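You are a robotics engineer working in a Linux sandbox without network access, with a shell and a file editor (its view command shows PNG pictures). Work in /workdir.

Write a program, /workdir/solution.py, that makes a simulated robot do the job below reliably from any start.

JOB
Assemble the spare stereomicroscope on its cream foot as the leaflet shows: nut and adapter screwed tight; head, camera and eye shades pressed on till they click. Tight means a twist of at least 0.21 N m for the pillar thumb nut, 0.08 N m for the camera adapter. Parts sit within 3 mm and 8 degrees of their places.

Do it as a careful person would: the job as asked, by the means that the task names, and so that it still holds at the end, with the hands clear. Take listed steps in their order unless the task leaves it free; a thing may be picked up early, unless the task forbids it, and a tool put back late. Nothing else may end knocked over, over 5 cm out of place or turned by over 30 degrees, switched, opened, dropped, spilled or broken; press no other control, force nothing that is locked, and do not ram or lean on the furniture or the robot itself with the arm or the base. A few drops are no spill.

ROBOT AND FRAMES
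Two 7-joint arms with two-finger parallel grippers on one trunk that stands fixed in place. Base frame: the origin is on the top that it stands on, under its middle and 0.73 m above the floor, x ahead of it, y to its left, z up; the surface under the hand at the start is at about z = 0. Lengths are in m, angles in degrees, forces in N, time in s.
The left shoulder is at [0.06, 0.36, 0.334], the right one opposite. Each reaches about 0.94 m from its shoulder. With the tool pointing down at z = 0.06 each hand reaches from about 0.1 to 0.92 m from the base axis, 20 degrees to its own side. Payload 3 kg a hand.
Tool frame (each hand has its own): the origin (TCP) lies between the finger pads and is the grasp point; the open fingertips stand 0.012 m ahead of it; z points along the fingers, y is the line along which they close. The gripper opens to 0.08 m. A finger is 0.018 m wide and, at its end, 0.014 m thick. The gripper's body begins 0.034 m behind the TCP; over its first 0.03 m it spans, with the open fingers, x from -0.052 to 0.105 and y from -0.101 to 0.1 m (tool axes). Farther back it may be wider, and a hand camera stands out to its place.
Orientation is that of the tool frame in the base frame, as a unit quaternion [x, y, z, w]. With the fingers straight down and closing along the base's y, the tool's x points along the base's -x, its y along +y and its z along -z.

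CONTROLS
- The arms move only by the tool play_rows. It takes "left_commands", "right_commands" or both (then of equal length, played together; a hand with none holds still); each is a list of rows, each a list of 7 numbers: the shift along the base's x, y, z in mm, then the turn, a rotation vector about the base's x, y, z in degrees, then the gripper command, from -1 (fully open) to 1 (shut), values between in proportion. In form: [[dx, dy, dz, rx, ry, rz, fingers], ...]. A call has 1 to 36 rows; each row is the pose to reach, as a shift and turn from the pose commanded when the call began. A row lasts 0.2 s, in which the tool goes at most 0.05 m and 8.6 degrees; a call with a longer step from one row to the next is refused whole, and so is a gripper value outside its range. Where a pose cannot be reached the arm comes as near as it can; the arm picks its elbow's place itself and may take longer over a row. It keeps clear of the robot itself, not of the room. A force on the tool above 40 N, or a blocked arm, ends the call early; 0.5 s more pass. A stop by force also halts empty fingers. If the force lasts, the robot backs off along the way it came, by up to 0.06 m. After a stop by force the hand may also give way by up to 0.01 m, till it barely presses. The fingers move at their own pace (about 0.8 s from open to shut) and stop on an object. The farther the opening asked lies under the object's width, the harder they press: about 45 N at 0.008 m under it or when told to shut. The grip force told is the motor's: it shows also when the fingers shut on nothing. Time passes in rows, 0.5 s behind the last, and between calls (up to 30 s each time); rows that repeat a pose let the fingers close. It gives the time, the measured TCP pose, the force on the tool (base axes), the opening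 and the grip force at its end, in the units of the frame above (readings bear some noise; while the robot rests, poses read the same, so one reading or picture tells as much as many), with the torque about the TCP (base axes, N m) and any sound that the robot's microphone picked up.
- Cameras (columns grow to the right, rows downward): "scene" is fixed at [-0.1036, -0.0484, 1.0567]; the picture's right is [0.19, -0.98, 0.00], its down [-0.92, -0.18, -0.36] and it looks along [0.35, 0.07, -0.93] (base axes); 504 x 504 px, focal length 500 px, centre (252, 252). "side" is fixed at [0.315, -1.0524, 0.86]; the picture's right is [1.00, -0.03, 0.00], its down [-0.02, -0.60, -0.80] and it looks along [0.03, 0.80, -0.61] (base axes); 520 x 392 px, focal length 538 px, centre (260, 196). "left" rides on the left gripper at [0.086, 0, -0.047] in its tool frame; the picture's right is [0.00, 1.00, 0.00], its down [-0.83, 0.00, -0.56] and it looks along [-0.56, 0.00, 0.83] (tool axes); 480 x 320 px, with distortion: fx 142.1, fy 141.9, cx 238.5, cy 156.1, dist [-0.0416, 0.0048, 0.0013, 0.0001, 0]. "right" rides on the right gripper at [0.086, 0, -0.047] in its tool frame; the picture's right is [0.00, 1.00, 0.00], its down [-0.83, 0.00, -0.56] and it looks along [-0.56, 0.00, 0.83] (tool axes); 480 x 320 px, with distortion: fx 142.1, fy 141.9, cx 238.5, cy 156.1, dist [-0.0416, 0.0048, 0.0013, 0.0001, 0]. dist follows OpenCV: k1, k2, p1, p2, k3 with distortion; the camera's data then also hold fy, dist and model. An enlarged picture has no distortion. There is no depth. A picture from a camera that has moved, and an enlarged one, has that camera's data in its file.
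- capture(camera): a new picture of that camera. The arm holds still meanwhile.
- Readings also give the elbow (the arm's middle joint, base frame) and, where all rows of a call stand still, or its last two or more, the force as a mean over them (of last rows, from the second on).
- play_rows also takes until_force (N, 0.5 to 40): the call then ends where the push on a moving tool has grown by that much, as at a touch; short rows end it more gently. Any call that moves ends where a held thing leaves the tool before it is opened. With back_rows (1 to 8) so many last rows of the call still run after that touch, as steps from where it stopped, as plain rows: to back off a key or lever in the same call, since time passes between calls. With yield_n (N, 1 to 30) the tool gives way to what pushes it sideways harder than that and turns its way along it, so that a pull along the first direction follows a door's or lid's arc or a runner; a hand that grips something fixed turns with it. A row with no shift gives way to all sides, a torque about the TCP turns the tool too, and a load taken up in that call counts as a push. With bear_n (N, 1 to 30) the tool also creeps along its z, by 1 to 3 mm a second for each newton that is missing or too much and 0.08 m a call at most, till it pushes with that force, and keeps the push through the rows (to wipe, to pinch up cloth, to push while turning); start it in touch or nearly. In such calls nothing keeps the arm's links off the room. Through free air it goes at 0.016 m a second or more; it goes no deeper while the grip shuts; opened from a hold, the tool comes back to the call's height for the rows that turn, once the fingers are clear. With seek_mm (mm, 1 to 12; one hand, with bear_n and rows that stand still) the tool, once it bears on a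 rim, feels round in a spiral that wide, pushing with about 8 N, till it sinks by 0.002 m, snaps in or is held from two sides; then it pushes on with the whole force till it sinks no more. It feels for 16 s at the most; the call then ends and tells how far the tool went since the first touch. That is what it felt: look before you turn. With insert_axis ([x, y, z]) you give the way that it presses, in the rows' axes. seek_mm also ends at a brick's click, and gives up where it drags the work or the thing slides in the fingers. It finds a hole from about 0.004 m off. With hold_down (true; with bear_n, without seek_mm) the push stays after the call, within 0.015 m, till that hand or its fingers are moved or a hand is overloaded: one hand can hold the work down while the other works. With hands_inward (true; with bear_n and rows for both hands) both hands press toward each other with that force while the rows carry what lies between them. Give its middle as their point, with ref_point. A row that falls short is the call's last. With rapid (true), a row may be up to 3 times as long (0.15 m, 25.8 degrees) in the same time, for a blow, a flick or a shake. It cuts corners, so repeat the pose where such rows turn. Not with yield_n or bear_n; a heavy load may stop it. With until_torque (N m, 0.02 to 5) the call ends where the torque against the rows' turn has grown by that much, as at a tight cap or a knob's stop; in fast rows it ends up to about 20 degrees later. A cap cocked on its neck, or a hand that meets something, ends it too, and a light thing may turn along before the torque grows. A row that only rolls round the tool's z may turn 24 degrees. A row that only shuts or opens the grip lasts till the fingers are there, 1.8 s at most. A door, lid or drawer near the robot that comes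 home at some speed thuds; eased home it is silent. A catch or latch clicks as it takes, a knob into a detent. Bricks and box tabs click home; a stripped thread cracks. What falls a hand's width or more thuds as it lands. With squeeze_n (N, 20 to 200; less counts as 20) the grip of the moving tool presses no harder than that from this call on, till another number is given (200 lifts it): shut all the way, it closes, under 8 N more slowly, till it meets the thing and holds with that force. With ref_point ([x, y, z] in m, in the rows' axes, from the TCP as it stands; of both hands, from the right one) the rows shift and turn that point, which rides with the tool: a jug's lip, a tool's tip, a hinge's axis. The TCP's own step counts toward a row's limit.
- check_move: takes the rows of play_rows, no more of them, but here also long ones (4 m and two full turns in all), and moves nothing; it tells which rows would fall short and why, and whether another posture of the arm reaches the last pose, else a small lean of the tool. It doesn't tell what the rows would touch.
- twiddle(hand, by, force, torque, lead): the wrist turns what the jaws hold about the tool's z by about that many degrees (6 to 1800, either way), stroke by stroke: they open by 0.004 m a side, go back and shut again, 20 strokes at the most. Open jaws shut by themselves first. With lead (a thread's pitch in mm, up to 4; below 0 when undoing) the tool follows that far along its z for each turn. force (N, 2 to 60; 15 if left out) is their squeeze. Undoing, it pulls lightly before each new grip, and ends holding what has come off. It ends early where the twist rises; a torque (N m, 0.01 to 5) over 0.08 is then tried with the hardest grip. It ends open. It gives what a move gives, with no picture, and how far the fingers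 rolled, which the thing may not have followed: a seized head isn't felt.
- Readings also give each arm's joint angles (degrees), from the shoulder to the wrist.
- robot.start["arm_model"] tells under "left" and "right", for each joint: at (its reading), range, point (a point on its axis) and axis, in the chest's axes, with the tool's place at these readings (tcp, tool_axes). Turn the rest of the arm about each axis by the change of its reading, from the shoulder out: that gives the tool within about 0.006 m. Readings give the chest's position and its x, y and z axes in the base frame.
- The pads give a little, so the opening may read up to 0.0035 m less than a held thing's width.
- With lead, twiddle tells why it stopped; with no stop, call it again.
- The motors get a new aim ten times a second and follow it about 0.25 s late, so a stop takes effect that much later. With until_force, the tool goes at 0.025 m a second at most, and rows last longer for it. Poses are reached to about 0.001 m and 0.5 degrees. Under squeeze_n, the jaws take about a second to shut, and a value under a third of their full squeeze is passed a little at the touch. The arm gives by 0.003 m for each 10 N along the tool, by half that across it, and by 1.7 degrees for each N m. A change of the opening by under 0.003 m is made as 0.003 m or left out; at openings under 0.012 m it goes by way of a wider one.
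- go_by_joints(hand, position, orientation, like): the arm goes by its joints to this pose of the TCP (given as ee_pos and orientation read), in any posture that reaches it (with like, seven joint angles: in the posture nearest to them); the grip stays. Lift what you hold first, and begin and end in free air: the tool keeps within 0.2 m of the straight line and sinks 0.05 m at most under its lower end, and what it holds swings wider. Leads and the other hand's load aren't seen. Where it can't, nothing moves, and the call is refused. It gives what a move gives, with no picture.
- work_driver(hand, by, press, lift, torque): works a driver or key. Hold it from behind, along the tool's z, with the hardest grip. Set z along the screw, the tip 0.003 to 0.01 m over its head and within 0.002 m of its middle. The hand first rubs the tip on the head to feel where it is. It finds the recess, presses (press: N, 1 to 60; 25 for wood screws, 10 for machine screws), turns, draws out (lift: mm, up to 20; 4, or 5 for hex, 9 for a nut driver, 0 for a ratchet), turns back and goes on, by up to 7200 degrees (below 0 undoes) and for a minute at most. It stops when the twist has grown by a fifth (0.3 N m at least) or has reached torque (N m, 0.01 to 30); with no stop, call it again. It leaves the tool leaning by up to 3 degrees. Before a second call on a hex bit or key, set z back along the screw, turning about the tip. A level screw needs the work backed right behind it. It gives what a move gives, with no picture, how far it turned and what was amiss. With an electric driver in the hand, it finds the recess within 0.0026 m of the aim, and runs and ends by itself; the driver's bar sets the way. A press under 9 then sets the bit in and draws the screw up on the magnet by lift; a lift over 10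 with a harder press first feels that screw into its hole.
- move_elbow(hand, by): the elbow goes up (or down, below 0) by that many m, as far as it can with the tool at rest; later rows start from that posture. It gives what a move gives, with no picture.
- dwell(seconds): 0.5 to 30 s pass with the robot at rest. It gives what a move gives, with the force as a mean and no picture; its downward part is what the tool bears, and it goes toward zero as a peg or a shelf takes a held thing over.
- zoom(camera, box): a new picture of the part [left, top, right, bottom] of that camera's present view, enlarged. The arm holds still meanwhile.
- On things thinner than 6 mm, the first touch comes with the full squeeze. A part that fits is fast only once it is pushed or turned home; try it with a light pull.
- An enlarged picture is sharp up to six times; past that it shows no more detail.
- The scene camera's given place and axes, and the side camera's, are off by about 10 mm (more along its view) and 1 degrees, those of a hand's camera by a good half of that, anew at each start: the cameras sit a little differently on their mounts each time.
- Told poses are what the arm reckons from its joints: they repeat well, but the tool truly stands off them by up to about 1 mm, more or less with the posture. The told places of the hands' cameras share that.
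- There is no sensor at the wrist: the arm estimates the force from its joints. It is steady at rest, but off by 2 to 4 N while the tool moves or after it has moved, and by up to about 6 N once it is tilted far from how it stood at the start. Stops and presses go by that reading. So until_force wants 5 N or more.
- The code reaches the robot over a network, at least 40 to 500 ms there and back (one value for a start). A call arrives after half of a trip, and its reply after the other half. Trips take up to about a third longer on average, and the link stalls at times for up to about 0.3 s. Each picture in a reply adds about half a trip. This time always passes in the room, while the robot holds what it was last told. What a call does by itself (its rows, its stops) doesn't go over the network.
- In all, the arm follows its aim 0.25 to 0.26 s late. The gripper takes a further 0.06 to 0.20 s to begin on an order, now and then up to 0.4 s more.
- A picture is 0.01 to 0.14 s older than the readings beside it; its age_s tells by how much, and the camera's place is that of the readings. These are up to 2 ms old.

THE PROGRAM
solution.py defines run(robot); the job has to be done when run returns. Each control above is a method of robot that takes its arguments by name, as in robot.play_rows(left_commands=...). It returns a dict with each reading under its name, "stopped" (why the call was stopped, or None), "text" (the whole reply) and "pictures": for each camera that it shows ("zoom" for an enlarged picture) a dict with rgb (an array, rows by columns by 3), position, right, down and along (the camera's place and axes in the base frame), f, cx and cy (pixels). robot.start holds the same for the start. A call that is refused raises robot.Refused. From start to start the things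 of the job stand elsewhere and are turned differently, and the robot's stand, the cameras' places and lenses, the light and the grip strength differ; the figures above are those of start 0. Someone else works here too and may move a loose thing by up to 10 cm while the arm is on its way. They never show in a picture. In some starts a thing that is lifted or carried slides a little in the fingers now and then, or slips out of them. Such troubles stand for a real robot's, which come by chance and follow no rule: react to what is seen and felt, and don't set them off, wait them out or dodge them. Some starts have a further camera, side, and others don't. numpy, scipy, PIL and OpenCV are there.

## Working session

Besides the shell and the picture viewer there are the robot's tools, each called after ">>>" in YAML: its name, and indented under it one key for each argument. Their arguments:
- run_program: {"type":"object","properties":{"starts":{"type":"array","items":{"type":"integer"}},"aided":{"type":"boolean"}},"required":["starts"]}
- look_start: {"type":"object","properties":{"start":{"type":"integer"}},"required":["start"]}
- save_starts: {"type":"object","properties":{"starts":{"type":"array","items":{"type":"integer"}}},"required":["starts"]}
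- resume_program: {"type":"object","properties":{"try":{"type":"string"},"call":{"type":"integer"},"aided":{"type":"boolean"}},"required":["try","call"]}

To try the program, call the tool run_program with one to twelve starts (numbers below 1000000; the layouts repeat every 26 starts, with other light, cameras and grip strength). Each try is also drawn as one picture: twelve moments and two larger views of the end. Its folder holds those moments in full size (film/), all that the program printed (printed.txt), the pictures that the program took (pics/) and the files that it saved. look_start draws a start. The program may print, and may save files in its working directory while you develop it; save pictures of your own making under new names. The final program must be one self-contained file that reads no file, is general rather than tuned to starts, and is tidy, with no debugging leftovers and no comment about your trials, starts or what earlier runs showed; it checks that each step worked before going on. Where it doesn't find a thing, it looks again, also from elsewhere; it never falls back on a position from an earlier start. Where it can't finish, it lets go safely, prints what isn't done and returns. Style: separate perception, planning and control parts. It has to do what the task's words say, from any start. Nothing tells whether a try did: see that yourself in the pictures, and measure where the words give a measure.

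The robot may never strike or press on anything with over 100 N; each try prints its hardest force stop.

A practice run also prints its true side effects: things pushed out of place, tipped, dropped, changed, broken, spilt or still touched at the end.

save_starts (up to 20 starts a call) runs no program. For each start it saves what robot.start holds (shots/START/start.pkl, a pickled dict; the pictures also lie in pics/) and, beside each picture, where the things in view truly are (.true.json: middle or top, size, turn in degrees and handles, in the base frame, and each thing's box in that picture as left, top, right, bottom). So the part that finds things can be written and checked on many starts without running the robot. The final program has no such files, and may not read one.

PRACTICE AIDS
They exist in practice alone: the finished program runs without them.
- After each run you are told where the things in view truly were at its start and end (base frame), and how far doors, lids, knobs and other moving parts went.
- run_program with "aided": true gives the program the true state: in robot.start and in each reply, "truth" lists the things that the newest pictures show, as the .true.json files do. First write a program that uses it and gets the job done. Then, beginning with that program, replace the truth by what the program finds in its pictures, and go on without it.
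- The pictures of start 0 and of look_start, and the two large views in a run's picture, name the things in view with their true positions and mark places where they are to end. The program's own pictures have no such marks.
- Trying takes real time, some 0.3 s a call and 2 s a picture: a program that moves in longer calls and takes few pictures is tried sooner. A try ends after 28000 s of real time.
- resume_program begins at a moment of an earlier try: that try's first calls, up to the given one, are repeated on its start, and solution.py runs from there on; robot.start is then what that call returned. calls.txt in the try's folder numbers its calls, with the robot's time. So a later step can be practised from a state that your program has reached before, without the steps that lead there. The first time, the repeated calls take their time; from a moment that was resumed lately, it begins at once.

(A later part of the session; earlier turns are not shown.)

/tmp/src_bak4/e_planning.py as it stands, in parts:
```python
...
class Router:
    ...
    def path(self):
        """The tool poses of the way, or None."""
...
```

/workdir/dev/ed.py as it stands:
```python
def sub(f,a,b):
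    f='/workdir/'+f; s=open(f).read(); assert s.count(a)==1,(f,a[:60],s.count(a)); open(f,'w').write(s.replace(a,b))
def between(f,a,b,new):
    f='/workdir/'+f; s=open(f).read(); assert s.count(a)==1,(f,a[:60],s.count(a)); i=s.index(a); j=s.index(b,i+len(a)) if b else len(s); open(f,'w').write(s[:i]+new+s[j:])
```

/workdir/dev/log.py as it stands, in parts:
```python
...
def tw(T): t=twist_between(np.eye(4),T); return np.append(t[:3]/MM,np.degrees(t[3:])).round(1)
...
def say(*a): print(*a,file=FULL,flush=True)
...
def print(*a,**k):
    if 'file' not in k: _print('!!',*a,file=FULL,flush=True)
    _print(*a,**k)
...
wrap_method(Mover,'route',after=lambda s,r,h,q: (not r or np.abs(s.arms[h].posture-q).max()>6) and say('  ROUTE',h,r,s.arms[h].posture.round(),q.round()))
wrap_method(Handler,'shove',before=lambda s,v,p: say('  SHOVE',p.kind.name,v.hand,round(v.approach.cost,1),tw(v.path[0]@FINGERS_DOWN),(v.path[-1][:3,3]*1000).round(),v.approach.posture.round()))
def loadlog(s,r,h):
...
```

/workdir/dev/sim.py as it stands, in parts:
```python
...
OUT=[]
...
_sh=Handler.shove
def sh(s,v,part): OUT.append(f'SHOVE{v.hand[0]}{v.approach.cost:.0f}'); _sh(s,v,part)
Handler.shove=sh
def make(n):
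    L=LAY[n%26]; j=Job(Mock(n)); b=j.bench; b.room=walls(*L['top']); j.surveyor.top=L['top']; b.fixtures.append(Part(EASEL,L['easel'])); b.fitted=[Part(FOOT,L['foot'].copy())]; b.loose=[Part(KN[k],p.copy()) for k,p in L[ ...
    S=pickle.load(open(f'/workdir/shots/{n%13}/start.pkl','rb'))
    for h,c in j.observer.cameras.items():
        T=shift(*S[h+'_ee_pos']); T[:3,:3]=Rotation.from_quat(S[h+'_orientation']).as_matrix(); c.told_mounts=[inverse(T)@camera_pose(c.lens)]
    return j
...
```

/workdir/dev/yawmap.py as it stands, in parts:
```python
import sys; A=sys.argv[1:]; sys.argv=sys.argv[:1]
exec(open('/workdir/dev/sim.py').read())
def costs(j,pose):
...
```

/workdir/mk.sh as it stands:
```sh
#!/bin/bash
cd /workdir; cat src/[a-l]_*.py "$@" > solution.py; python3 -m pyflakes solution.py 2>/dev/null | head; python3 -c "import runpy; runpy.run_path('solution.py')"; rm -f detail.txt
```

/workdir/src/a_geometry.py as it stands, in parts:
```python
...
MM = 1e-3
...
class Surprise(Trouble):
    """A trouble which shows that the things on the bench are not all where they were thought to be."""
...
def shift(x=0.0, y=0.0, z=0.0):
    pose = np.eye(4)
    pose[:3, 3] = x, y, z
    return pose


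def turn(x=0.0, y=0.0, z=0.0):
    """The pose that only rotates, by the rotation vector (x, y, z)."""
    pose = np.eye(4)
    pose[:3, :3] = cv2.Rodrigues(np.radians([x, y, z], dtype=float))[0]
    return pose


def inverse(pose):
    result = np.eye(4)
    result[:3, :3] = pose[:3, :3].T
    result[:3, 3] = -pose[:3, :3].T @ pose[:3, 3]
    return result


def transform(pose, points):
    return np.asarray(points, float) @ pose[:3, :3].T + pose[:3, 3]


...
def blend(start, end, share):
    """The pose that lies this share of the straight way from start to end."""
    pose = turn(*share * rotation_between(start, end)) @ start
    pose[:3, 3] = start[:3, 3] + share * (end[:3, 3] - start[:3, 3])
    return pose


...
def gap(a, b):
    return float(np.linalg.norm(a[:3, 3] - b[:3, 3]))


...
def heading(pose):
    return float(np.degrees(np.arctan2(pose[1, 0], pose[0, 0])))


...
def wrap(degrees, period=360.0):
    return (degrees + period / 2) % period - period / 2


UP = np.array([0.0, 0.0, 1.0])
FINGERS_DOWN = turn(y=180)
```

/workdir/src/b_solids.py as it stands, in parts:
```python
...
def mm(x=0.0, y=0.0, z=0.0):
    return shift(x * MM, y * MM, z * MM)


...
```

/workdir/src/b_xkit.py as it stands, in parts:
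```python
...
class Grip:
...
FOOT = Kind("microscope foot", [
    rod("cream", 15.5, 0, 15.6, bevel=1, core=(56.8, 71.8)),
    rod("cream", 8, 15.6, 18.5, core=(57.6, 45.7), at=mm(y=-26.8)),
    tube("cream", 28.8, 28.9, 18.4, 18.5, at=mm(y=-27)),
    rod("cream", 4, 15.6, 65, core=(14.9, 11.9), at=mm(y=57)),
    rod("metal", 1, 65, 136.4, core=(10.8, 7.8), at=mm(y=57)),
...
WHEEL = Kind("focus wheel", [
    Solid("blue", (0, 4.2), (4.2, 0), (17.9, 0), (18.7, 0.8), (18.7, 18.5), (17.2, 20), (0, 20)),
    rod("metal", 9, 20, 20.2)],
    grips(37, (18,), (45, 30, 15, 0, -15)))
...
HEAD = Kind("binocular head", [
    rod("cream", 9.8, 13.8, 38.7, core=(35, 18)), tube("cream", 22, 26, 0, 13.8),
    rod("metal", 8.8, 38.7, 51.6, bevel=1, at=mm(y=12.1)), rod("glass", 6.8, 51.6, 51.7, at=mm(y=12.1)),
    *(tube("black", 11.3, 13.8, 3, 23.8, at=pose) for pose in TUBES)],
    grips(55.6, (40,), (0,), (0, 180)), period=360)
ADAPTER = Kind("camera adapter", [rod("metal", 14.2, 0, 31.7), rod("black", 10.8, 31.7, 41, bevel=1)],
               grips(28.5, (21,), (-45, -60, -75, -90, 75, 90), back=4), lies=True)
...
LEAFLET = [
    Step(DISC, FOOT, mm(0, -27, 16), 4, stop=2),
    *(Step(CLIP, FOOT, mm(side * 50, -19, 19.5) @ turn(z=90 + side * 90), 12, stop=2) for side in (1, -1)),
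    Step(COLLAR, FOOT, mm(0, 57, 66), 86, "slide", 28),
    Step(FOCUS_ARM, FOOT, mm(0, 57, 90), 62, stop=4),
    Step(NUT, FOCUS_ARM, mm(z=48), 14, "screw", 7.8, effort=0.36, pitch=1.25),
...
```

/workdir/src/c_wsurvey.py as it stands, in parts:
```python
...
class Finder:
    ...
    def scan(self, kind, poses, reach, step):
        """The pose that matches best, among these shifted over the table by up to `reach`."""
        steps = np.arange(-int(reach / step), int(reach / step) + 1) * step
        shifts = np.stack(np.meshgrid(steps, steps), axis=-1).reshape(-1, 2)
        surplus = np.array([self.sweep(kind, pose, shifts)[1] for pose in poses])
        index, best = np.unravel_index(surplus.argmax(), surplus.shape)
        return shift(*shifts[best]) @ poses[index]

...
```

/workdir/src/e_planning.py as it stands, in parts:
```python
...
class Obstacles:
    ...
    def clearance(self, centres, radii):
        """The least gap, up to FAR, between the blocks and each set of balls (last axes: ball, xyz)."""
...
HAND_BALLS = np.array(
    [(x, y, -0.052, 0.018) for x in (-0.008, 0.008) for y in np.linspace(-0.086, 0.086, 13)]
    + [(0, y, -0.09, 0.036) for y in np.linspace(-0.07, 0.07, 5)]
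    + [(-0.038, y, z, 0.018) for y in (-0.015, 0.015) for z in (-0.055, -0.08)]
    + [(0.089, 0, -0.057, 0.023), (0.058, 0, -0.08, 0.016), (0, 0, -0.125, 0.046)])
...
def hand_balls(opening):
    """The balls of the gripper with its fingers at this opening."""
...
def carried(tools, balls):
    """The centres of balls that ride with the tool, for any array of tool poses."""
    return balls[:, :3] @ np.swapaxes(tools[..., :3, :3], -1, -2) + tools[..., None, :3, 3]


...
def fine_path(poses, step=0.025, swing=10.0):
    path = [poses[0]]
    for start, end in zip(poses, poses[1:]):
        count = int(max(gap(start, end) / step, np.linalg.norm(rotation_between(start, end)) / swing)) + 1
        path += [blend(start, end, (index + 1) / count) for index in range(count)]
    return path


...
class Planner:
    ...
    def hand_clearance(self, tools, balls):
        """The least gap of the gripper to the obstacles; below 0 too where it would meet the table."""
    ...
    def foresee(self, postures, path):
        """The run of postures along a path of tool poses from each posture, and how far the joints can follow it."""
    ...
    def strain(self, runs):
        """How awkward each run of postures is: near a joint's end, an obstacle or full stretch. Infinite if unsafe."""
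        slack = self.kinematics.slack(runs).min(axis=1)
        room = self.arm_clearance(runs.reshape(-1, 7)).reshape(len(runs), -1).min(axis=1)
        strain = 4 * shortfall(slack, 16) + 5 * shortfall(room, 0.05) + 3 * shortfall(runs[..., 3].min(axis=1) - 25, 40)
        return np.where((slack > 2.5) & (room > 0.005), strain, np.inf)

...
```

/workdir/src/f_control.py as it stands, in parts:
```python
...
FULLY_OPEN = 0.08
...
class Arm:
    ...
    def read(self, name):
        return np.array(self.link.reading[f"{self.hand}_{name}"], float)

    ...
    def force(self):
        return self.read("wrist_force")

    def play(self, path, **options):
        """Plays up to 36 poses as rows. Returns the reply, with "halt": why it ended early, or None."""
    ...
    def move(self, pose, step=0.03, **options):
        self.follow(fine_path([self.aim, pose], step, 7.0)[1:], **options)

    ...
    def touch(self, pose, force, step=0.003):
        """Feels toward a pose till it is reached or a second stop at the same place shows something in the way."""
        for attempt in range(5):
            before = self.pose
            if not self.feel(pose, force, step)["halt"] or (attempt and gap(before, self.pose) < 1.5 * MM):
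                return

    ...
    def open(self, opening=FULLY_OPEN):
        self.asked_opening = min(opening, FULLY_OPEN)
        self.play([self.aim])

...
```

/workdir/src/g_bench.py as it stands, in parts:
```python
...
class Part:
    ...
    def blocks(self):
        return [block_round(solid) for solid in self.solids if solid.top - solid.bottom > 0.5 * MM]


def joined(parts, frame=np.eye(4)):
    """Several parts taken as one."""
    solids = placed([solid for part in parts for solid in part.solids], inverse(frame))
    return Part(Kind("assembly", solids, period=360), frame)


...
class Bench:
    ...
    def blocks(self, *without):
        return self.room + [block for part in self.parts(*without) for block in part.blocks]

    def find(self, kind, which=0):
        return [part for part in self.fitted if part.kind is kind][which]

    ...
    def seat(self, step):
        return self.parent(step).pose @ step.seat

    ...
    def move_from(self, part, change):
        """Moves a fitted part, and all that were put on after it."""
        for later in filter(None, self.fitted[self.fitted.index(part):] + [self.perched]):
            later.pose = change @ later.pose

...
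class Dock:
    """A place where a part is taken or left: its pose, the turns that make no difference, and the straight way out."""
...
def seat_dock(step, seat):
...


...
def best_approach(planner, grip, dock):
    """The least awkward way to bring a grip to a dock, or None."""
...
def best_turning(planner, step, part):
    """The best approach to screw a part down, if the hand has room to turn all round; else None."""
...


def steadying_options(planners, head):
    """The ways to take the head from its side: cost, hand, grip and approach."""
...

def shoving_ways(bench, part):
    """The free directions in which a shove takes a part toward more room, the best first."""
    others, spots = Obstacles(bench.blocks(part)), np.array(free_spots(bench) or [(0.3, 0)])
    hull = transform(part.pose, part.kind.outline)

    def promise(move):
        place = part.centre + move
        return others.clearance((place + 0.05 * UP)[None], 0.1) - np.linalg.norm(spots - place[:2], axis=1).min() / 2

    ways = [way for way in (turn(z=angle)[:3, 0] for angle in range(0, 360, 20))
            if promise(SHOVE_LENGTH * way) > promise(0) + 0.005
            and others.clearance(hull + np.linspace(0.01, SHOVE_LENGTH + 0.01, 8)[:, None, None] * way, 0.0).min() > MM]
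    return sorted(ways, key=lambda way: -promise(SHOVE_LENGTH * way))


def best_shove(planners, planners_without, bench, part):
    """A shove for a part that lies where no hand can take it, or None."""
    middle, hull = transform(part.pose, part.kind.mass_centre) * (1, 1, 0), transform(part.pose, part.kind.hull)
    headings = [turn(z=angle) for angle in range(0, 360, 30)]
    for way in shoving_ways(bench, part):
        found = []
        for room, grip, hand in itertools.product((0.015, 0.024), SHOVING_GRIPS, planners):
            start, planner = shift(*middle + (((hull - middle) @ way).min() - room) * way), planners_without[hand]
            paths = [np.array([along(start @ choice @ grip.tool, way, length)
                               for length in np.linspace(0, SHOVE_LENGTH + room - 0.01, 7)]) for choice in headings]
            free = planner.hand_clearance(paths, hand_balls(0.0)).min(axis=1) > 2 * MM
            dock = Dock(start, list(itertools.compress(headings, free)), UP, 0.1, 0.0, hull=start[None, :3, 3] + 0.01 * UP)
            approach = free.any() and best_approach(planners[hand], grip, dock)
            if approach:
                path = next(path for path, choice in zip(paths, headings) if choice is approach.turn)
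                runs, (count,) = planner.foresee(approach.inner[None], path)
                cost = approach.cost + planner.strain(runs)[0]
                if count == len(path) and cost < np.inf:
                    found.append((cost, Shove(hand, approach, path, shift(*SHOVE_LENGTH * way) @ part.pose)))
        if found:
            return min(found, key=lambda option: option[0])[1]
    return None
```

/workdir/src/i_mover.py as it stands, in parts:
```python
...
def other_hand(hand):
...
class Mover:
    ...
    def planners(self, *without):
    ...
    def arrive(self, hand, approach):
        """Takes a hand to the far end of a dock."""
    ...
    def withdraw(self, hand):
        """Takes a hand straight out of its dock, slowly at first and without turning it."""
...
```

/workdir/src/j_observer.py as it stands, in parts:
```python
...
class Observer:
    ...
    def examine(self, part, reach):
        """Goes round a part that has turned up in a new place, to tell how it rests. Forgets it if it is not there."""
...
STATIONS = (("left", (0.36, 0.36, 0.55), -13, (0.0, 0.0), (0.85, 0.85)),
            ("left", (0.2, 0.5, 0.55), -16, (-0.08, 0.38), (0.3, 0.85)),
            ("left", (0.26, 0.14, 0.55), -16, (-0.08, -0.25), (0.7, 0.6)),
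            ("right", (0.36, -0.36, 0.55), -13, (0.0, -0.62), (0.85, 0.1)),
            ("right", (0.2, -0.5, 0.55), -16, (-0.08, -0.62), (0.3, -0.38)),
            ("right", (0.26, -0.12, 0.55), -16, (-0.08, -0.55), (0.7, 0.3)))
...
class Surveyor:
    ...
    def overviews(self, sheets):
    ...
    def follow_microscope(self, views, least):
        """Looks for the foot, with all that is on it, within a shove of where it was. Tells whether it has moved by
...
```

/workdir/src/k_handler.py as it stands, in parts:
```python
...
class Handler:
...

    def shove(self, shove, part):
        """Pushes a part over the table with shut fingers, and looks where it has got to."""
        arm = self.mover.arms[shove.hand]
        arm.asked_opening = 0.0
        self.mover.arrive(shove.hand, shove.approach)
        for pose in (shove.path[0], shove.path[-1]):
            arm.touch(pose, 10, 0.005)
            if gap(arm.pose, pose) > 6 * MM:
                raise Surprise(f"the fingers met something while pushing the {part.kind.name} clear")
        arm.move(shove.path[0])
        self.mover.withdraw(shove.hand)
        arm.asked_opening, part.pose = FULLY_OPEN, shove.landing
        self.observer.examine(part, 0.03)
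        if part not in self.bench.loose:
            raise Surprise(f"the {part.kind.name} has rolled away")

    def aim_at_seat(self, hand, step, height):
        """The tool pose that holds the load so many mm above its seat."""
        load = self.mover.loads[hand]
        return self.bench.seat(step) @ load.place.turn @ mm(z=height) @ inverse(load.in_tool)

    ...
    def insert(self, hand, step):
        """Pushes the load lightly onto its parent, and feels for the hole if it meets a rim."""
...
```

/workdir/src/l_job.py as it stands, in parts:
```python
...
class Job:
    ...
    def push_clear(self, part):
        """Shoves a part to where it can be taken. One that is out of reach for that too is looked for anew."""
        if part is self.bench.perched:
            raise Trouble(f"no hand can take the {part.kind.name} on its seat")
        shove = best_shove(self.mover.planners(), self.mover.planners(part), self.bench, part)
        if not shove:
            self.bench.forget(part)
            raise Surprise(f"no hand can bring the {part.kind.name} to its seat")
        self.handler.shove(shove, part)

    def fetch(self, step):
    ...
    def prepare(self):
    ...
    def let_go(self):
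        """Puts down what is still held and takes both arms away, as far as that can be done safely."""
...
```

```bash
cd /workdir && cp -r src /tmp/src_v2 && python3 - <<'E'
import sys; sys.path.insert(0,'dev')
from ed import *
print(open('dev/ed.py').read())
E
cat src/c_wsurvey.py; sed -n 1,124p src/h_eyes.py
```

```text
def sub(f,a,b):
    f='/workdir/'+f; s=open(f).read(); assert s.count(a)==1,(f,a[:60],s.count(a)); open(f,'w').write(s.replace(a,b))
def between(f,a,b,new):
    f='/workdir/'+f; s=open(f).read(); assert s.count(a)==1,(f,a[:60],s.count(a)); i=s.index(a); j=s.index(b,i+len(a)) if b else len(s); open(f,'w').write(s[:i]+new+s[j:])

# ======================================================================================
# Perception: finding things in pictures that look down on the bench
# ======================================================================================

def wood_tone(picture):
    """The logarithms of the usual red, green and blue of the bench's wood."""
    tones = np.log(picture["rgb"][picture["known"] > 0] + 8.0)
    return np.median(tones[tones[:, 0] - tones[:, 2] > 0.45], axis=0).astype(np.float32)


def bench_top(views):
    """The lowest and the highest corner of the wooden top, as far as the views show it."""
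    spots = []
    for view in views:
        wood = cv2.erode(((view.colouring(GROUNDS)[0] > 0.7) & view.known).astype(np.uint8), np.ones((7, 7), np.uint8))
        spots.append(view.on_level(np.argwhere(wood)[:, ::-1])[:, :2])
    return np.percentile(np.concatenate(spots), (0.2, 99.8), axis=0) + [[-4 * MM], [4 * MM]]


class Finder:
    """Finds parts by their colours and then by their edges. What has been found covers its share of the views."""
    STRICT, LENIENT, LEAST_MERIT = 0.56, 0.44, 0.22

    def __init__(self, views, known, top):
        self.views = [view.behind(()) for view in views if view.paint_maps.size]
        self.free, self.least_match = [], self.STRICT
        for view in self.views:
            spots = view.on_level(np.indices(view.size).T)[..., :2]
            self.free.append(((spots > top[0]) & (spots < top[1])).all(axis=2))
        self.note(known)

    def note(self, parts):
        self.maps = []
        for view, free in zip(self.views, self.free):
            view.cover = view.cover + [solid for part in parts for solid in part.solids]
            free &= view.open_pixels()
            self.maps.append(np.pad(np.where(free, view.paint_maps - 0.5, 0), ((0, 0), (1, 1), (1, 1))))

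    def sweep(self, kind, pose, shifts):
        """The number of a part's patches in the views and, for each shift of it, their surplus of matches."""
        surplus, count = np.zeros(len(shifts)), 1
        for view, maps in zip(self.views, self.maps):
            middle = view.project(transform(pose, kind.centre))
            if (np.abs(middle - view.size / 2) - view.size / 2).max() > (kind.radius + shifts.max()) / MM:
                continue
            points, paints = view.patches(kind, pose)
            pixels = view.project(points)
            flow = np.array([view.project(points + MM * axis) - pixels for axis in np.eye(3)[:2]]) / MM
            places = (pixels + 1 + (shifts @ flow.reshape(2, -1)).reshape(len(shifts), -1, 2)).astype(int)
            places = np.clip(places, 0, view.size + 1)
            surplus += maps[paints, places[..., 1], places[..., 0]].sum(axis=1)
            count += np.count_nonzero(view.shows(pixels))
        return count, surplus

    def match(self, kind, pose):
        """How well the part's colours match the views, from 0 to 1."""
        count, surplus = self.sweep(kind, pose, np.zeros((1, 2)))
        return 0.5 + surplus[0] / count

    def in_sight(self, part):
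        """Whether one of the views shows most of the place where a part was."""
        for view, free in zip(self.views, self.free):
            pixels = view.project(view.patches(part.kind, part.pose)[0])
            columns, rows = np.clip(pixels, 0, view.size - 1).astype(int).T
            if free[rows, columns].mean() > 0.8:
                return True
        return False

    def fit(self, part, doubt):
        """Fits a part to the edges. The views agree only to a few mm, so each may shift it a little for its support."""
        pose = relocate(self.views, part, (doubt, doubt, 0.3, 0.1, 0.1, doubt)).pose
        fits = [relocate([view], Part(part.kind, pose), (2, 2, 0.3, 0.1, 0.1, 1)) for view in self.views]
        return Fit(pose, sum(fit.count * fit.support for fit in fits) / max(sum(fit.count for fit in fits), 1))

    def confirms(self, part):
        fit = self.fit(part, 3)
        return self.match(part.kind, fit.pose) > self.LENIENT and fit.support > self.LEAST_MERIT

    def scan(self, kind, poses, reach, step):
        """The pose that matches best, among these shifted over the table by up to `reach`."""
        steps = np.arange(-int(reach / step), int(reach / step) + 1) * step
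        shifts = np.stack(np.meshgrid(steps, steps), axis=-1).reshape(-1, 2)
        surplus = np.array([self.sweep(kind, pose, shifts)[1] for pose in poses])
        index, best = np.unravel_index(surplus.argmax(), surplus.shape)
        return shift(*shifts[best]) @ poses[index]

    def sharpen(self, kind, rest, pose, step, turning):
        """Improves a rough pose by colours and then by edges. The merit is the product of match and support."""
        if self.match(kind, pose) < self.least_match - 0.05:
            return 0.0, pose
        while step > 2.5 * MM:
            step /= 2
            swings = np.arange(-2, 3) * np.degrees(step / kind.radius) if turning else (0,)
            upright = pose @ inverse(rest)
            pose = self.scan(kind, [upright @ turn(z=angle) @ rest for angle in swings], 2.1 * step, step)
        if self.match(kind, pose) < self.least_match:
            return 0.0, pose
        fit = self.fit(Part(kind, pose), 5)
        return fit.support * self.match(kind, fit.pose), fit.pose

    def locate(self, kind, rest, spot, reach, turns=None):
        """The merit and the pose of the likeliest fit near a spot. Each quarter of a turn gets its own chance."""
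        step = np.clip(kind.radius / 6, 4 * MM, 20 * MM)
        if turns is None:
            period = kind.period if abs(rest[2, 2]) > 0.99 else 360
            turns = np.arange(0, period or 1, np.degrees(2 * step / kind.radius))
        rough = [self.scan(kind, [shift(*spot) @ turn(z=angle) @ rest for angle in quarter], reach, step)
                 for quarter in np.array_split(turns, int(np.ptp(turns) // 90) + 1)]
        best = max(self.match(kind, pose) for pose in rough)
        return max((self.sharpen(kind, rest, pose, step, len(turns) > 1)
                    for pose in rough if self.match(kind, pose) > best - 0.08), key=lambda fit: fit[0])

    def blobs(self):
        """The patches of foreground over the bench that nothing covers yet, those seen most steeply first."""
        found, square = [], np.ones((7, 7), np.uint8)
        for view, free in zip(self.views, self.free):
            mask = cv2.erode(np.uint8(free), square) * (view.foreground > 0.5)
            mask = cv2.morphologyEx(mask, cv2.MORPH_OPEN, square[:4, :4])
            count, labels, sizes, _ = cv2.connectedComponentsWithStats(mask)
            for label in 1 + np.flatnonzero(sizes[1:, cv2.CC_STAT_AREA] > 110):
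                middle, radius = cv2.minEnclosingCircle(cv2.findNonZero(np.uint8(labels == label)))
                spot = view.on_level(middle, 0.02)[:2]
                if radius < 180:
                    found.append((np.linalg.norm(spot - view.eye[:2]), spot, radius * MM))
        return [(spot, radius) for _, spot, radius in sorted(found, key=lambda blob: blob[0])]

    def leftovers(self, kind):
        """The places of the unexplained blobs that are about as large as a part, the nearest in size first."""
        spots = []
        for spot, radius in sorted(self.blobs(), key=lambda blob: abs(blob[1] - kind.radius)):
            if 0.4 < radius / kind.radius < 1.8 and all(np.linalg.norm(spot - other) > 0.03 for other in spots):
                spots.append(spot)
        return spots

    def candidates(self, kinds, spot, radius, any_rest):
        """Each kind of part that could make a blob, with its merit."""
        for kind in dict.fromkeys(kinds):
            if radius > 0.45 * kind.radius:
                for rest in kind.rests if any_rest else [kind.usual_rest]:
                    merit, pose = self.locate(kind, rest, spot, abs(radius - 0.8 * kind.radius) + 0.008)
                    if merit > self.LEAST_MERIT:
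                        yield merit, Part(kind, pose)

    def gather(self, kinds, any_rest=False):
        """As many as can be found of these parts: the plain ones first, then what fits the blobs left over."""
        kinds, found = list(kinds), []
        for self.least_match in (self.STRICT, self.LENIENT):
            tried, before = [], -1
            while kinds and len(found) > before:
                candidates, before = [], len(found)
                for spot, radius in self.blobs():
                    if all(np.linalg.norm(spot - other) > 0.018 or abs(radius - size) > 0.012 for other, size in tried):
                        tried.append((spot, radius))
                        candidates += self.candidates(kinds, spot, radius, any_rest)
                for _, part in sorted(candidates, key=lambda candidate: -candidate[0]):
                    if part.kind in kinds and not any(part.overlaps(other) for other in found):
                        kinds.remove(part.kind)
                        found.append(part)
                self.note(found[before:])
        return found


# ======================================================================================
# Perception: the hand cameras
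# ======================================================================================

PALM = rod("robot", 1, -100, -34, core=(29, 100))
PAD = rod("robot", 1, -11, 12.5, core=(9, 6.3))
KNUCKLE = rod("robot", 1, -36, -9, core=(10, 13))


def hand_solids(opening):
    return [PALM] + [solid.moved(shift(y=side * (opening / 2 + offset)))
                     for side in (1, -1) for solid, offset in ((PAD, 7 * MM), (KNUCKLE, 20 * MM))]


@dataclass
class Sheet:
    """A stitched picture of the table, the camera's pose as it was told, and what of the robot was in the way."""
    picture: dict
    told: np.ndarray
    cover: list


@dataclass
class Sighting:
    """The camera's pose as it was told, the foot's pose in the camera's frame, and how much that counts."""
    told: np.ndarray
    seen: np.ndarray
    weight: np.ndarray


class HandCamera:
    """Takes enlarged pictures, and corrects the pose that is told with them by what calibration found."""
    POSE_SPREAD = np.array([0.3 * MM] * 3 + [np.radians(0.08)] * 3)
    MOUNT_SPREAD = np.array([6 * MM, 6 * MM, 10 * MM] + [np.radians(0.8)] * 3)

    def __init__(self, arm):
        self.arm = arm
        self.lens = arm.link.robot.start["pictures"][arm.hand]
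        self.told_mounts = [inverse(arm.pose) @ camera_pose(self.lens)]
        self.size = np.array(self.lens["rgb"].shape[1::-1])
        self.correction, self.wood = np.eye(4), None

    @property
    def mount(self):
        """The camera's pose in the tool frame."""
        first = self.told_mounts[0]
        return nudged(first, np.mean([twist_between(first, m) for m in self.told_mounts], axis=0)) @ self.correction

    def pixels_of(self, points):
        """Where points fall in the camera's present, distorted picture, and how far ahead of it they lie."""
        local = transform(inverse(self.arm.pose @ self.mount), points)
        flat = local[..., :2] / np.maximum(local[..., 2:], 1e-3)
        square = np.minimum((flat ** 2).sum(axis=-1, keepdims=True), 4.0)
        bend = 1 + self.lens["dist"][0] * square + self.lens["dist"][1] * square ** 2
        return (self.lens["cx"], self.lens["cy"]) + self.lens["f"] * bend * flat, local[..., 2]

    def box_at(self, middle, share):
        """The box round a pixel that takes this share of the picture's width."""
        half = np.clip(share, 1 / 6, 1) * self.size / 2
        middle = np.clip(middle, half, self.size - half)
        return [int(round(edge)) for edge in (*middle - half, *middle + half)]

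    def box_round(self, point, radius):
        middle, depth = self.pixels_of(point)
        distance = np.linalg.norm(point - (self.arm.pose @ self.mount)[:3, 3])
        return self.box_at(middle, 2 * radius * self.lens["f"] * distance / max(depth, 0.01) ** 2 / self.size[1])

    def zoom(self, box):
        picture = self.arm.link.call("zoom", camera=self.arm.hand, box=box)["pictures"]["zoom"]
        self.told_mounts.append(inverse(self.arm.pose) @ camera_pose(picture))
        return picture

    def scan(self, low, high, cover):
        """A sheet of a rectangle of the table, as far as the camera sees it past the fingers."""
        spots = np.array([(x, y, 0) for x in np.arange(low[0], high[0], 0.02) for y in np.arange(low[1], high[1], 0.02)])
        pixels, depths = self.pixels_of(spots)
        pixels = pixels[(depths > 0) & ((pixels > 0) & (pixels < self.size * (1, 0.64))).all(axis=1)]
        share = 0.27
        stride = 0.92 * share * self.size
        cells, counts = np.unique((pixels - pixels.min(axis=0)) // stride, axis=0, return_counts=True)
        tiles = [self.zoom(self.box_at(pixels.min(axis=0) + (cell + 0.5) * stride, share)) for cell in cells[counts > 12]]
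        picture = stitched(tiles, low, high)
        self.wood = wood_tone(picture)
        return Sheet(picture, camera_pose(tiles[0]), cover + placed(hand_solids(self.arm.opening), self.arm.pose))

    def overview(self, sheet):
        pose = sheet.told @ self.correction @ inverse(sheet.told) @ camera_pose(sheet.picture)
        return View(sheet.picture, pose, sheet.cover, wood_tone(sheet.picture))

    def look(self, point, radius):
        picture = self.zoom(self.box_round(point, radius))
        view = View(picture, camera_pose(picture) @ self.correction, wood=self.wood)
        return view.behind(placed(hand_solids(self.arm.opening), self.tool_in(view)))

    def tool_in(self, view):
        return view.pose @ inverse(self.mount)

    def aimed(self, point, distance, bearing, slant, lean):
        """The tool pose from which the camera sees a point from `slant` off the vertical, with the tool at `lean`."""
        pose = turn(z=bearing) @ turn(y=-lean) @ FINGERS_DOWN
        back = (turn(z=bearing) @ turn(y=-slant))[:3, 2]
        pose[:3, 3] = point + distance * back - (pose @ self.mount)[:3, 3]
        return pose

    def calibrate(self, sightings, foot):
        """Finds the correction under which all the sightings put the foot in one place on the table.
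        Returns how far the worst of them stays beside that place."""
        def unpack(x):
            return nudged(np.eye(4), x[:6]), foot.pose @ shift(*x[6:8]) @ turn(z=np.degrees(x[8]))

        def misses(x):
            correction, place = unpack(x)
            return np.concatenate([s.weight @ twist_between(s.told @ correction @ s.seen, place) for s in sightings]
                                  + [x[:6] / self.MOUNT_SPREAD])

        self.correction, foot.pose = unpack(least_squares(misses, np.zeros(9), loss="soft_l1", x_scale=0.01).x)
        return max(gap(levelled(s.told @ self.correction @ s.seen), foot.pose) for s in sightings)

    def sighting(self, view, fit):
        spread = np.linalg.inv(fit.information + np.eye(6)) + np.diag(self.POSE_SPREAD ** 2)
        return Sighting(view.pose @ inverse(self.correction), inverse(view.pose) @ fit.pose,
                        np.linalg.cholesky(np.linalg.inv(spread)).T)
```

```bash
cd /workdir && export OMP_NUM_THREADS=1 OPENBLAS_NUM_THREADS=1 && python3 - <<'E'
import sys; sys.path.insert(0,'dev')
from ed import *
between('src/g_bench.py','@dataclass\nclass Shove:','def shoving_ways','''@dataclass
class Shove:
    """How shut fingers push a part over the table."""
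    hand: str
    approach: Approach      # down behind the part
    path: list              # the tool's poses from there on
    change: np.ndarray      # how the part should move


SHOVE_LENGTH, SWIVEL = 0.07, 20.0
SHOVING_GRIPS = [Grip(mm(z=4 + abs(pitch) / 6) @ turn(y=pitch) @ mm(z=12) @ FINGERS_DOWN, 0.0, 0.0)
                 for pitch in (0, 20, -20, 40)]


def best_push(planners, planners_without, contact, way, change):
    """The best shove at a point of a part's side, along `way` at first, that moves the part by `change`; or None."""
    headings, found = np.array([turn(z=angle) for angle in range(0, 360, 30)]), []
    for room, grip, hand in itertools.product((0.015, 0.024), SHOVING_GRIPS, planners):
        start, planner = shift(*contact - room * way), planners_without[hand]
        touching = shift(*contact - 0.01 * way) @ headings @ grip.tool
        paths = [[blend(start @ choice @ grip.tool, change @ tool, share) for share in np.linspace(0, 1, 7)]
                 for choice, tool in zip(headings, touching)]
        free = ((planner.hand_clearance(paths, hand_balls(0.0)).min(axis=1) > 2 * MM)
                & (planners[hand].hand_clearance(touching, HAND_BALLS) > 2 * MM))
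        dock = Dock(start, list(headings[free]), UP, 0.1, 0.0, hull=start[None, :3, 3] + 0.01 * UP)
        approach = free.any() and best_approach(planners[hand], grip, dock)
        if approach:
            path = next(path for path, choice in zip(paths, headings) if np.allclose(choice, approach.turn))
            runs, (count,) = planner.foresee(approach.inner[None], path)
            cost = approach.cost + planner.strain(runs)[0]
            if count == len(path) and cost < np.inf:
                found.append((cost, Shove(hand, approach, path, change)))
    return min(found, key=lambda option: option[0], default=(0, None))[1]


''')
between('src/g_bench.py','def best_shove(',None,'''def best_shove(planners, planners_without, bench, part):
    """A shove for a part that lies where no hand can take it, or None."""
    middle, hull = transform(part.pose, part.kind.mass_centre) * (1, 1, 0), transform(part.pose, part.kind.hull)
    shoves = (best_push(planners, planners_without, middle + ((hull - middle) @ way).min() * way, way,
                        shift(*SHOVE_LENGTH * way)) for way in shoving_ways(bench, part))
    return next(filter(None, shoves), None)


def best_swivel(planners, planners_without, bench, angle, home):
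    """A shove at the end of one of the foot's sides that turns it by an angle and keeps it near `home`; or None.
    The foot then turns about a point near its far end."""
    foot, others, options = bench.foot.pose, Obstacles(bench.blocks(*bench.fitted)), []
    hull, sense = joined(bench.fitted).kind.outline, np.sign(angle)
    for side, (depth, width) in zip(range(0, 360, 90), 2 * [(72, 56), (87, 42)]):
        frame = foot @ turn(z=side)
        pivot = frame @ mm(y=-90 * sense)
        changes = np.array([pivot @ turn(z=share * angle) @ inverse(pivot) for share in (0.4, 0.8, 1.2, 1)])
        if others.clearance(carried(changes, hull), 0.0).min() > 0.01:
            options.append((gap(changes[-1] @ foot, home), (frame @ mm(depth, width * sense))[:3, 3], -frame[:3, 0], changes[-1]))
    shoves = (best_push(planners, planners_without, *push) for _, *push in sorted(options, key=lambda option: option[0]))
    return next(filter(None, shoves), None)


''')
between('src/k_handler.py','    def shove(self, shove, part):','    def aim_at_seat','''    def shove(self, shove, name, force):
        """Pushes a part over the table with shut fingers, no harder than `force`."""
        arm = self.mover.arms[shove.hand]
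        arm.asked_opening = 0.0
        self.mover.arrive(shove.hand, shove.approach)
        for pose, limit in ((shove.path[0], 10), (shove.path[-1], force)):
            arm.touch(pose, limit, 0.005)
            if gap(arm.pose, pose) > 6 * MM:
                raise Surprise(f"the fingers met something while pushing the {name}")
        arm.move(shove.path[0])
        self.mover.withdraw(shove.hand)
        arm.asked_opening = FULLY_OPEN

''')
sub('src/l_job.py','''        self.handler.shove(shove, part)
''','''        self.handler.shove(shove, part.kind.name, 10)
        part.pose = shove.change @ part.pose
        self.observer.examine(part, 0.03)
        if part not in self.bench.loose:
            raise Surprise(f"the {part.kind.name} has rolled away")
''')
sub('dev/log.py',"before=lambda s,v,p: say('  SHOVE',p.kind.name,","before=lambda s,v,p,f: say('  SHOVE',p,")
sub('dev/sim.py',"def sh(s,v,part): OUT.append(f'SHOVE{v.hand[0]}{v.approach.cost:.0f}'); _sh(s,v,part)","def sh(s,v,*a): OUT.append(f'SHOVE{v.hand[0]}{v.approach.cost:.0f}'); _sh(s,v,*a)")
E
cat > dev/swv.py <<'E'

# development only: turns the foot, then stops
def _run(s):
    s.prepare(); b=s.bench; home=b.foot.pose
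    for i in range(7):
        angle=wrap(90-heading(b.foot.pose))
        if abs(angle)<6: break
        v=best_swivel(s.mover.planners(),s.mover.planners(*b.fitted),b,np.clip(angle,-SWIVEL,SWIVEL),home)
        s.handler.shove(v,'foot',30); b.move_from(b.foot,v.change); e=tw(b.foot.pose)[[0,1,5]]
        s.surveyor.follow_microscope(s.surveyor.overviews(s.surveyor.scan(STATIONS[2::3])),0)
        print(v.hand,round(v.approach.cost,1),'expected',e,'found',tw(b.foot.pose)[[0,1,5]])
    s.let_go()
Job.run=_run
E
./mk.sh dev/log.py dev/swv.py; cat > t_x.py <<'E'
import sys; sys.argv=sys.argv[:1]
exec(open('/workdir/dev/sim.py').read())
j=make(20); b=j.bench; home=b.foot.pose
for i in range(7):
    angle=wrap(90-heading(b.foot.pose)); t=time.time()
    if abs(angle)<6: break
    v=best_swivel(j.mover.planners(),j.mover.planners(*b.fitted),b,np.clip(angle,-SWIVEL,SWIVEL),home)
    j.handler.shove(v,'foot',30); b.move_from(b.foot,v.change); print(v.hand,round(v.approach.cost,1),tw(v.path[0]@FINGERS_DOWN),tw(b.foot.pose)[[0,1,5]],time.time()-t)
E
python3 t_x.py
```

```text
right 0.0 [412.  291.1  15.9   0.   -0.   30. ] [317.6 175.2 139.3] 0.532191276550293
right 0.2 [284.9 282.2  18.5  -5.2  19.5  29.7] [337.4 151.  119.3] 2.4728806018829346
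right 1.4 [216.5 131.2  18.6   5.2 -19.5  29.7] [366.9 161.3  99.3] 1.478100299835205
right 1.1 [ 252.8  182.4   19.8   51.7   13.9 -142.1] [381.5 162.5  90. ] 1.7060716152191162
```

>>> run_program:
  starts: [20]
  aided: true

```text
start 20: the program ran to its end; ended at 246 s after 162 calls; force stops 0; side effects: ms foot is still touched; picture: runs/061_start20/film.png
truly, at the start (base frame, m): microscope foot middle [0.334, 0.201, 0.076], turned 159.0 degrees; stage disc middle [0.202, 0.032, 0.005], turned -31.0 degrees; stage clip middle [0.204, 0.367, 0.009], turned -24.0 degrees; stage clip middle [0.193, 0.113, 0.009], turned 22.0 degrees; stop collar middle [0.286, 0.478, 0.012], turned 158.0 degrees; focus arm middle [0.38, 0.491, 0.024], turned 176.0 degrees; blue focus wheel middle [0.348, 0.369, 0.01], turned 155.0 degrees; blue focus wheel middle [0.475, 0.483, 0.01], turned 54.0 degrees; yellow-banded light ring middle [0.462, -0.284, 0.018], turned 40.0 degrees; zoom objective middle [0.349, -0.168, 0.044], turned 169.0 degrees; ribbed zoom ring middle [0.623, -0.073, 0.01], turned 95.0 degrees; eyepiece middle [0.292, 0.022, 0.025], turned -7.0 degrees; eyepiece middle [0.387, -0.076, 0.025], turned 60.0 degrees; pillar thumb nut middle [0.125, 0.472, 0.01], turned 114.0 degrees; binocular head middle [0.402, 0.023, 0.035], turned -3.0 degrees; camera adapter middle [0.465, -0.073, 0.015], turned -164.0 degrees
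truly, at the end (base frame, m): microscope foot middle [0.343, 0.146, 0.076], turned 126.0 degrees; stage disc middle [0.202, 0.032, 0.005], turned -31.0 degrees; stage clip middle [0.204, 0.367, 0.009], turned -24.0 degrees; stage clip middle [0.193, 0.113, 0.009], turned 22.0 degrees; stop collar middle [0.286, 0.478, 0.012], turned 158.0 degrees; focus arm middle [0.38, 0.491, 0.024], turned 176.0 degrees; blue focus wheel middle [0.348, 0.369, 0.01], turned 155.0 degrees; blue focus wheel middle [0.475, 0.483, 0.01], turned 54.0 degrees; yellow-banded light ring middle [0.462, -0.284, 0.018], turned 40.0 degrees; zoom objective middle [0.349, -0.168, 0.044], turned 169.0 degrees; ribbed zoom ring middle [0.623, -0.073, 0.01], turned 95.0 degrees; eyepiece middle [0.292, 0.022, 0.025], turned -7.0 degrees; eyepiece middle [0.387, -0.076, 0.025], turned 60.0 degrees; pillar thumb nut middle [0.125, 0.472, 0.01], turned 114.0 degrees; binocular head middle [0.402, 0.023, 0.035], turned -3.0 degrees; camera adapter middle [0.465, -0.073, 0.015], turned -164.0 degrees
right 0.0 expected [317.6 175.1 139.4] found [317.4 167.3 144.7]
Traceback (most recent call last):
  File "solution.py", line 2919, in run
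    try: j.run()
         ~~~~~^^
  File "solution.py", line 2933, in _run
    s.handler.shove(v,'foot',30); b.move_from(b.foot,v.change); e=tw(b.foot.pose)[[0,1,5]]
    ~~~~~~~~~~~~~~~^^^^^^^^^^^^^
  File "solution.py", line 2875, in f
    r=orig(s,*a,**k)
  File "solution.py", line 2437, in shove
    raise Surprise(f"the fingers met something while pushing the {name}")
<run_path>.Surprise: the fingers met something while pushing the foot

calls 162 t 246.0 cpu 48
```

```bash
cd /workdir && tail -14 runs/061_start20/detail.txt | cut -c1-260; tail -8 runs/061_start20/calls.txt | cut -c1-300
```

```text
!! Traceback (most recent call last):
  File "solution.py", line 2919, in run
    try: j.run()
         ~~~~~^^
  File "solution.py", line 2933, in _run
    s.handler.shove(v,'foot',30); b.move_from(b.foot,v.change); e=tw(b.foot.pose)[[0,1,5]]
    ~~~~~~~~~~~~~~~^^^^^^^^^^^^^
  File "solution.py", line 2875, in f
    r=orig(s,*a,**k)
  File "solution.py", line 2437, in shove
    raise Surprise(f"the fingers met something while pushing the {name}")
<run_path>.Surprise: the fingers met something while pushing the foot

!! calls 162 t 246.0 cpu 48
155 225.9 s zoom
156 226.0 s zoom
157 226.1 s zoom
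158 234.8 s play_rows
159 239.5 s play_rows
160 242.1 s play_rows
161 244.4 s play_rows
162 246.0 s play_rows
```

```bash
cd /workdir && grep -n -E "SHOVE|feel|follow" runs/061_start20/detail.txt | cut -c1-220
```

```text
8:  SHOVE foot right 0.0 [411.9 291.2  15.9   0.   -0.   30. ] [413. 221.  16.] [63. 49. -1. 77.  1. 54. 31.]
9:    feel 124 10 free [ 0.2 -0.6 -0.5  0.1  0.1 -0. ] [-0.5  0.   0.2]
10:    feel 125 30 free [-2.7  2.8 -2.1 -0.4 -0.5 -0.2] [ 6.  11.1 -2.2]
11:follow True [317.4 167.3   0.   -0.    0.  144.7]
13:  SHOVE foot right 0.4 [275.  270.5  18.6  -5.2  19.5  29.7] [343. 245.  19.] [51. 47. 22. 83. -4. 69. 41.]
14:    feel 159 10 free [-0.2  0.2  0.7  0.1  0.2 -0.3] [ 1.2 -0.3  0.2]
15:    feel 160 30 HALT [33.5 23.8  8.6  2.5  0.1 -8.7] [1.  0.7 0.4]
16:    feel 161 30 HALT [16.  13.   0.8  0.2 -0.1 -2.3] [ 0.6 -0.1  0.4]
17:    feel 162 30 free [ 4.7  5.4 -1.6 -0.1 -0.1 -0.4] [-10.4   6.4   6.5]
```

```bash
cd /workdir && export OMP_NUM_THREADS=1 OPENBLAS_NUM_THREADS=1 && cat > dev/swv.py <<'E'

# development only: turns the foot, then stops
def _run(s):
    s.prepare(); b=s.bench; home=b.foot.pose
    for i in range(7):
        angle=wrap(90-heading(b.foot.pose))
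        if abs(angle)<6: break
        v=best_swivel(s.mover.planners(),s.mover.planners(*b.fitted),b,np.clip(angle,-SWIVEL,SWIVEL),home)
        arm=s.mover.arms[v.hand]; arm.asked_opening=0; s.mover.arrive(v.hand,v.approach); arm.touch(v.path[0],10,.005); F=[]
        for sh in np.linspace(0,1,9)[1:]:
            r=arm.play(fine_path([arm.aim,blend(v.path[0],v.path[-1],sh)],.003)[1:],until_force=33)
            F.append((int(bool(r['halt'])),*arm.force.round().astype(int).tolist()))
        arm.move(v.path[0]); s.mover.withdraw(v.hand); arm.asked_opening=FULLY_OPEN
        b.move_from(b.foot,v.change); e=tw(b.foot.pose)[[0,1,5]]
        s.surveyor.follow_microscope(s.surveyor.overviews(s.surveyor.scan(STATIONS[2::3])),0)
        print(v.hand,round(v.approach.cost,1),tw(v.path[0]@FINGERS_DOWN),'expected',e,'found',tw(b.foot.pose)[[0,1,5]],F)
    s.let_go()
Job.run=_run
E
./mk.sh dev/log.py dev/swv.py
```

```text
(no output)
```

>>> run_program:
  starts: [20]
  aided: true

```text
start 20: the program ran to its end; ended at 438 s after 328 calls; force stops 4, the hardest at 40 N; side effects: none; picture: runs/062_start20/film.png
truly, at the start (base frame, m): microscope foot middle [0.334, 0.201, 0.076], turned 159.0 degrees; stage disc middle [0.202, 0.032, 0.005], turned -31.0 degrees; stage clip middle [0.204, 0.367, 0.009], turned -24.0 degrees; stage clip middle [0.193, 0.113, 0.009], turned 22.0 degrees; stop collar middle [0.286, 0.478, 0.012], turned 158.0 degrees; focus arm middle [0.38, 0.491, 0.024], turned 176.0 degrees; blue focus wheel middle [0.348, 0.369, 0.01], turned 155.0 degrees; blue focus wheel middle [0.475, 0.483, 0.01], turned 54.0 degrees; yellow-banded light ring middle [0.462, -0.284, 0.018], turned 40.0 degrees; zoom objective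 middle [0.349, -0.168, 0.044], turned 169.0 degrees; ribbed zoom ring middle [0.623, -0.073, 0.01], turned 95.0 degrees; eyepiece middle [0.292, 0.022, 0.025], turned -7.0 degrees; eyepiece middle [0.387, -0.076, 0.025], turned 60.0 degrees; pillar thumb nut middle [0.125, 0.472, 0.01], turned 114.0 degrees; binocular head middle [0.402, 0.023, 0.035], turned -3.0 degrees; camera adapter middle [0.465, -0.073, 0.015], turned -164.0 degrees
truly, at the end (base frame, m): microscope foot middle [0.315, 0.213, 0.076], turned 93.0 degrees; stage disc middle [0.202, 0.032, 0.005], turned -31.0 degrees; stage clip middle [0.204, 0.367, 0.009], turned -24.0 degrees; stage clip middle [0.193, 0.113, 0.009], turned 22.0 degrees; stop collar middle [0.286, 0.478, 0.012], turned 158.0 degrees; focus arm middle [0.38, 0.491, 0.024], turned 176.0 degrees; blue focus wheel middle [0.348, 0.369, 0.01], turned 155.0 degrees; blue focus wheel middle [0.475, 0.483, 0.01], turned 54.0 degrees; yellow-banded light ring middle [0.462, -0.284, 0.018], turned 40.0 degrees; zoom objective middle [0.349, -0.168, 0.044], turned 169.0 degrees; ribbed zoom ring middle [0.623, -0.073, 0.01], turned 95.0 degrees; eyepiece middle [0.292, 0.022, 0.025], turned -7.0 degrees; eyepiece middle [0.387, -0.076, 0.025], turned 60.0 degrees; pillar thumb nut middle [0.125, 0.472, 0.01], turned 114.0 degrees; binocular head middle [0.402, 0.023, 0.035], turned -3.0 degrees; camera adapter middle [0.465, -0.073, 0.015], turned -164.0 degrees
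left 3.4 [403.8 116.   16.   -0.   -0.  -60. ] expected [306.5 217.9 139.6] found [301.5 218.2 141.8] [(0, -2, -1, -1), (0, 8, -5, 4), (0, 10, -7, 3), (0, 9, -7, 0), (0, 6, -8, 2), (0, 9, -7, 4), (0, 11, -7, 2), (0, 10, -8, 1)]
right 1.0 [264.8 321.5  18.6   0.   20.    0. ] expected [322.3 194.9 121.8] found [322.8 197.2 126.6] [(0, -1, 3, 0), (0, -10, 7, 2), (0, -14, 9, 8), (0, -13, 10, 10), (0, -13, 9, 8), (0, -16, 10, 10), (0, -11, 8, 9), (0, -16, 12, 10)]
left 4.5 [205.2 162.6  18.6   5.2 -19.5  29.7] expected [350.8 211.2 106.6] found [340.6 208.6 114.9] [(0, -1, -2, -1), (0, -5, -4, -1), (0, -13, -10, 4), (1, -2, -1, 0), (0, -14, -10, 4), (1, -3, -2, 0), (0, -16, -6, 7), (1, -3, 0, 0)]
left 3.6 [ 447.3  211.4   18.6   26.1    7.  -148. ] expected [310.4 200.5  94.9] found [316.6 194.4 101.8] [(0, 9, 8, 0), (0, 10, 9, 7), (0, 14, 9, 8), (0, 15, 10, 11), (0, 19, 8, 10), (1, 0, 0, 0), (0, 12, 7, 8), (0, 7, 2, 8)]
right 2.3 [281.4  89.   16.   -0.   -0.  -30. ] expected [314.7 212.8  90. ] found [314.3 212.9  93.3] [(0, 0, -1, -1), (0, 2, -10, 2), (0, 3, -18, 7), (1, -1, -5, 1), (0, 2, -18, 6), (0, 2, -17, 5), (0, 2, -16, 6), (0, -1, -16, 6)]
calls 328 t 437.6 cpu 53
```

```bash
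cd /workdir && export OMP_NUM_THREADS=1 OPENBLAS_NUM_THREADS=1 && cat > t_x.py <<'E'
import sys; A=sys.argv[1:]; sys.argv=sys.argv[:1]
exec(open('/workdir/dev/sim.py').read())
def costs(j,pose):
    b=j.bench; b.loose=[]; b.fitted=[Part(FOOT,pose)]; out=[]
    for step in LEAFLET[:13]:
        if step.kind is WHEEL:
            pl=j.mover.planners(); d=seat_dock(step,b.seat(step)); best=np.inf
            for g in sorted(step.kind.grips,key=lambda g:g.cost):
                for h in pl:
                    if g.cost<best-1:
                        a=best_approach(pl[h],g,d)
                        if a: best=min(best,a.cost+g.cost)
            out.append(best)
        if step.kind is ADAPTER:
            part=b.perched=Part(step.kind,b.seat(step)@mm(z=step.stop)); best=np.inf
            for c,h,g,a in sorted(steadying_options(j.mover.planners(),b.find(HEAD)),key=lambda o:o[0]):
                t=best_turning(j.mover.planner(other_hand(h),part,other_posture=a.inner),step,part)
                if t: best=c+t.cost; break
            out.append(best); b.perched=None
        b.fitted.append(Part(step.kind,b.seat(step)))
    return out
for n in map(int,A):
    j=make(n); p0=j.bench.foot.pose; row=[]
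    for yaw in (65,70,75,105,110,115,245,250,255,285,290,295):
        c=max(costs(j,shift(*p0[:2,3])@turn(z=yaw))); row.append('%3.0f'%c if c<99 else '  X')
    print('%2d'%n,(p0[:2,3]*1000).round(),*row,flush=True)
E
(python3 t_x.py 0 4 7 9 > /tmp/a.txt & python3 t_x.py 10 14 3 1 > /tmp/b.txt; wait); echo "                 65  70  75 105 110 115 245 250 255 285 290 295"; cat /tmp/a.txt /tmp/b.txt
```

```text
                 65  70  75 105 110 115 245 250 255 285 290 295
 0 [370.  78.]   2   2   2   3   4   5   1   1   1   1   2   5
 4 [270. -23.]  13   9   7   6   7  10   3   3   3   3   3   3
 7 [383. 157.]   1   1   1   2   3   4   2   1   1   2   5   X
 9 [375. -86.]   5   4   3   1   1   1   X   4   2   2   2   4
10 [295. -72.]   X   6   6   4   4   4   3   3   2   2   2   3
14 [317. 204.]   1   1   1   4   X   X   2   1   2   4   4   4
 3 [338.  72.]   3   3   3   4   5   9   1   1   1   1   2   2
 1 [378. -18.]   4   4   3   2   3   4   2   1   2   2   5   X
```

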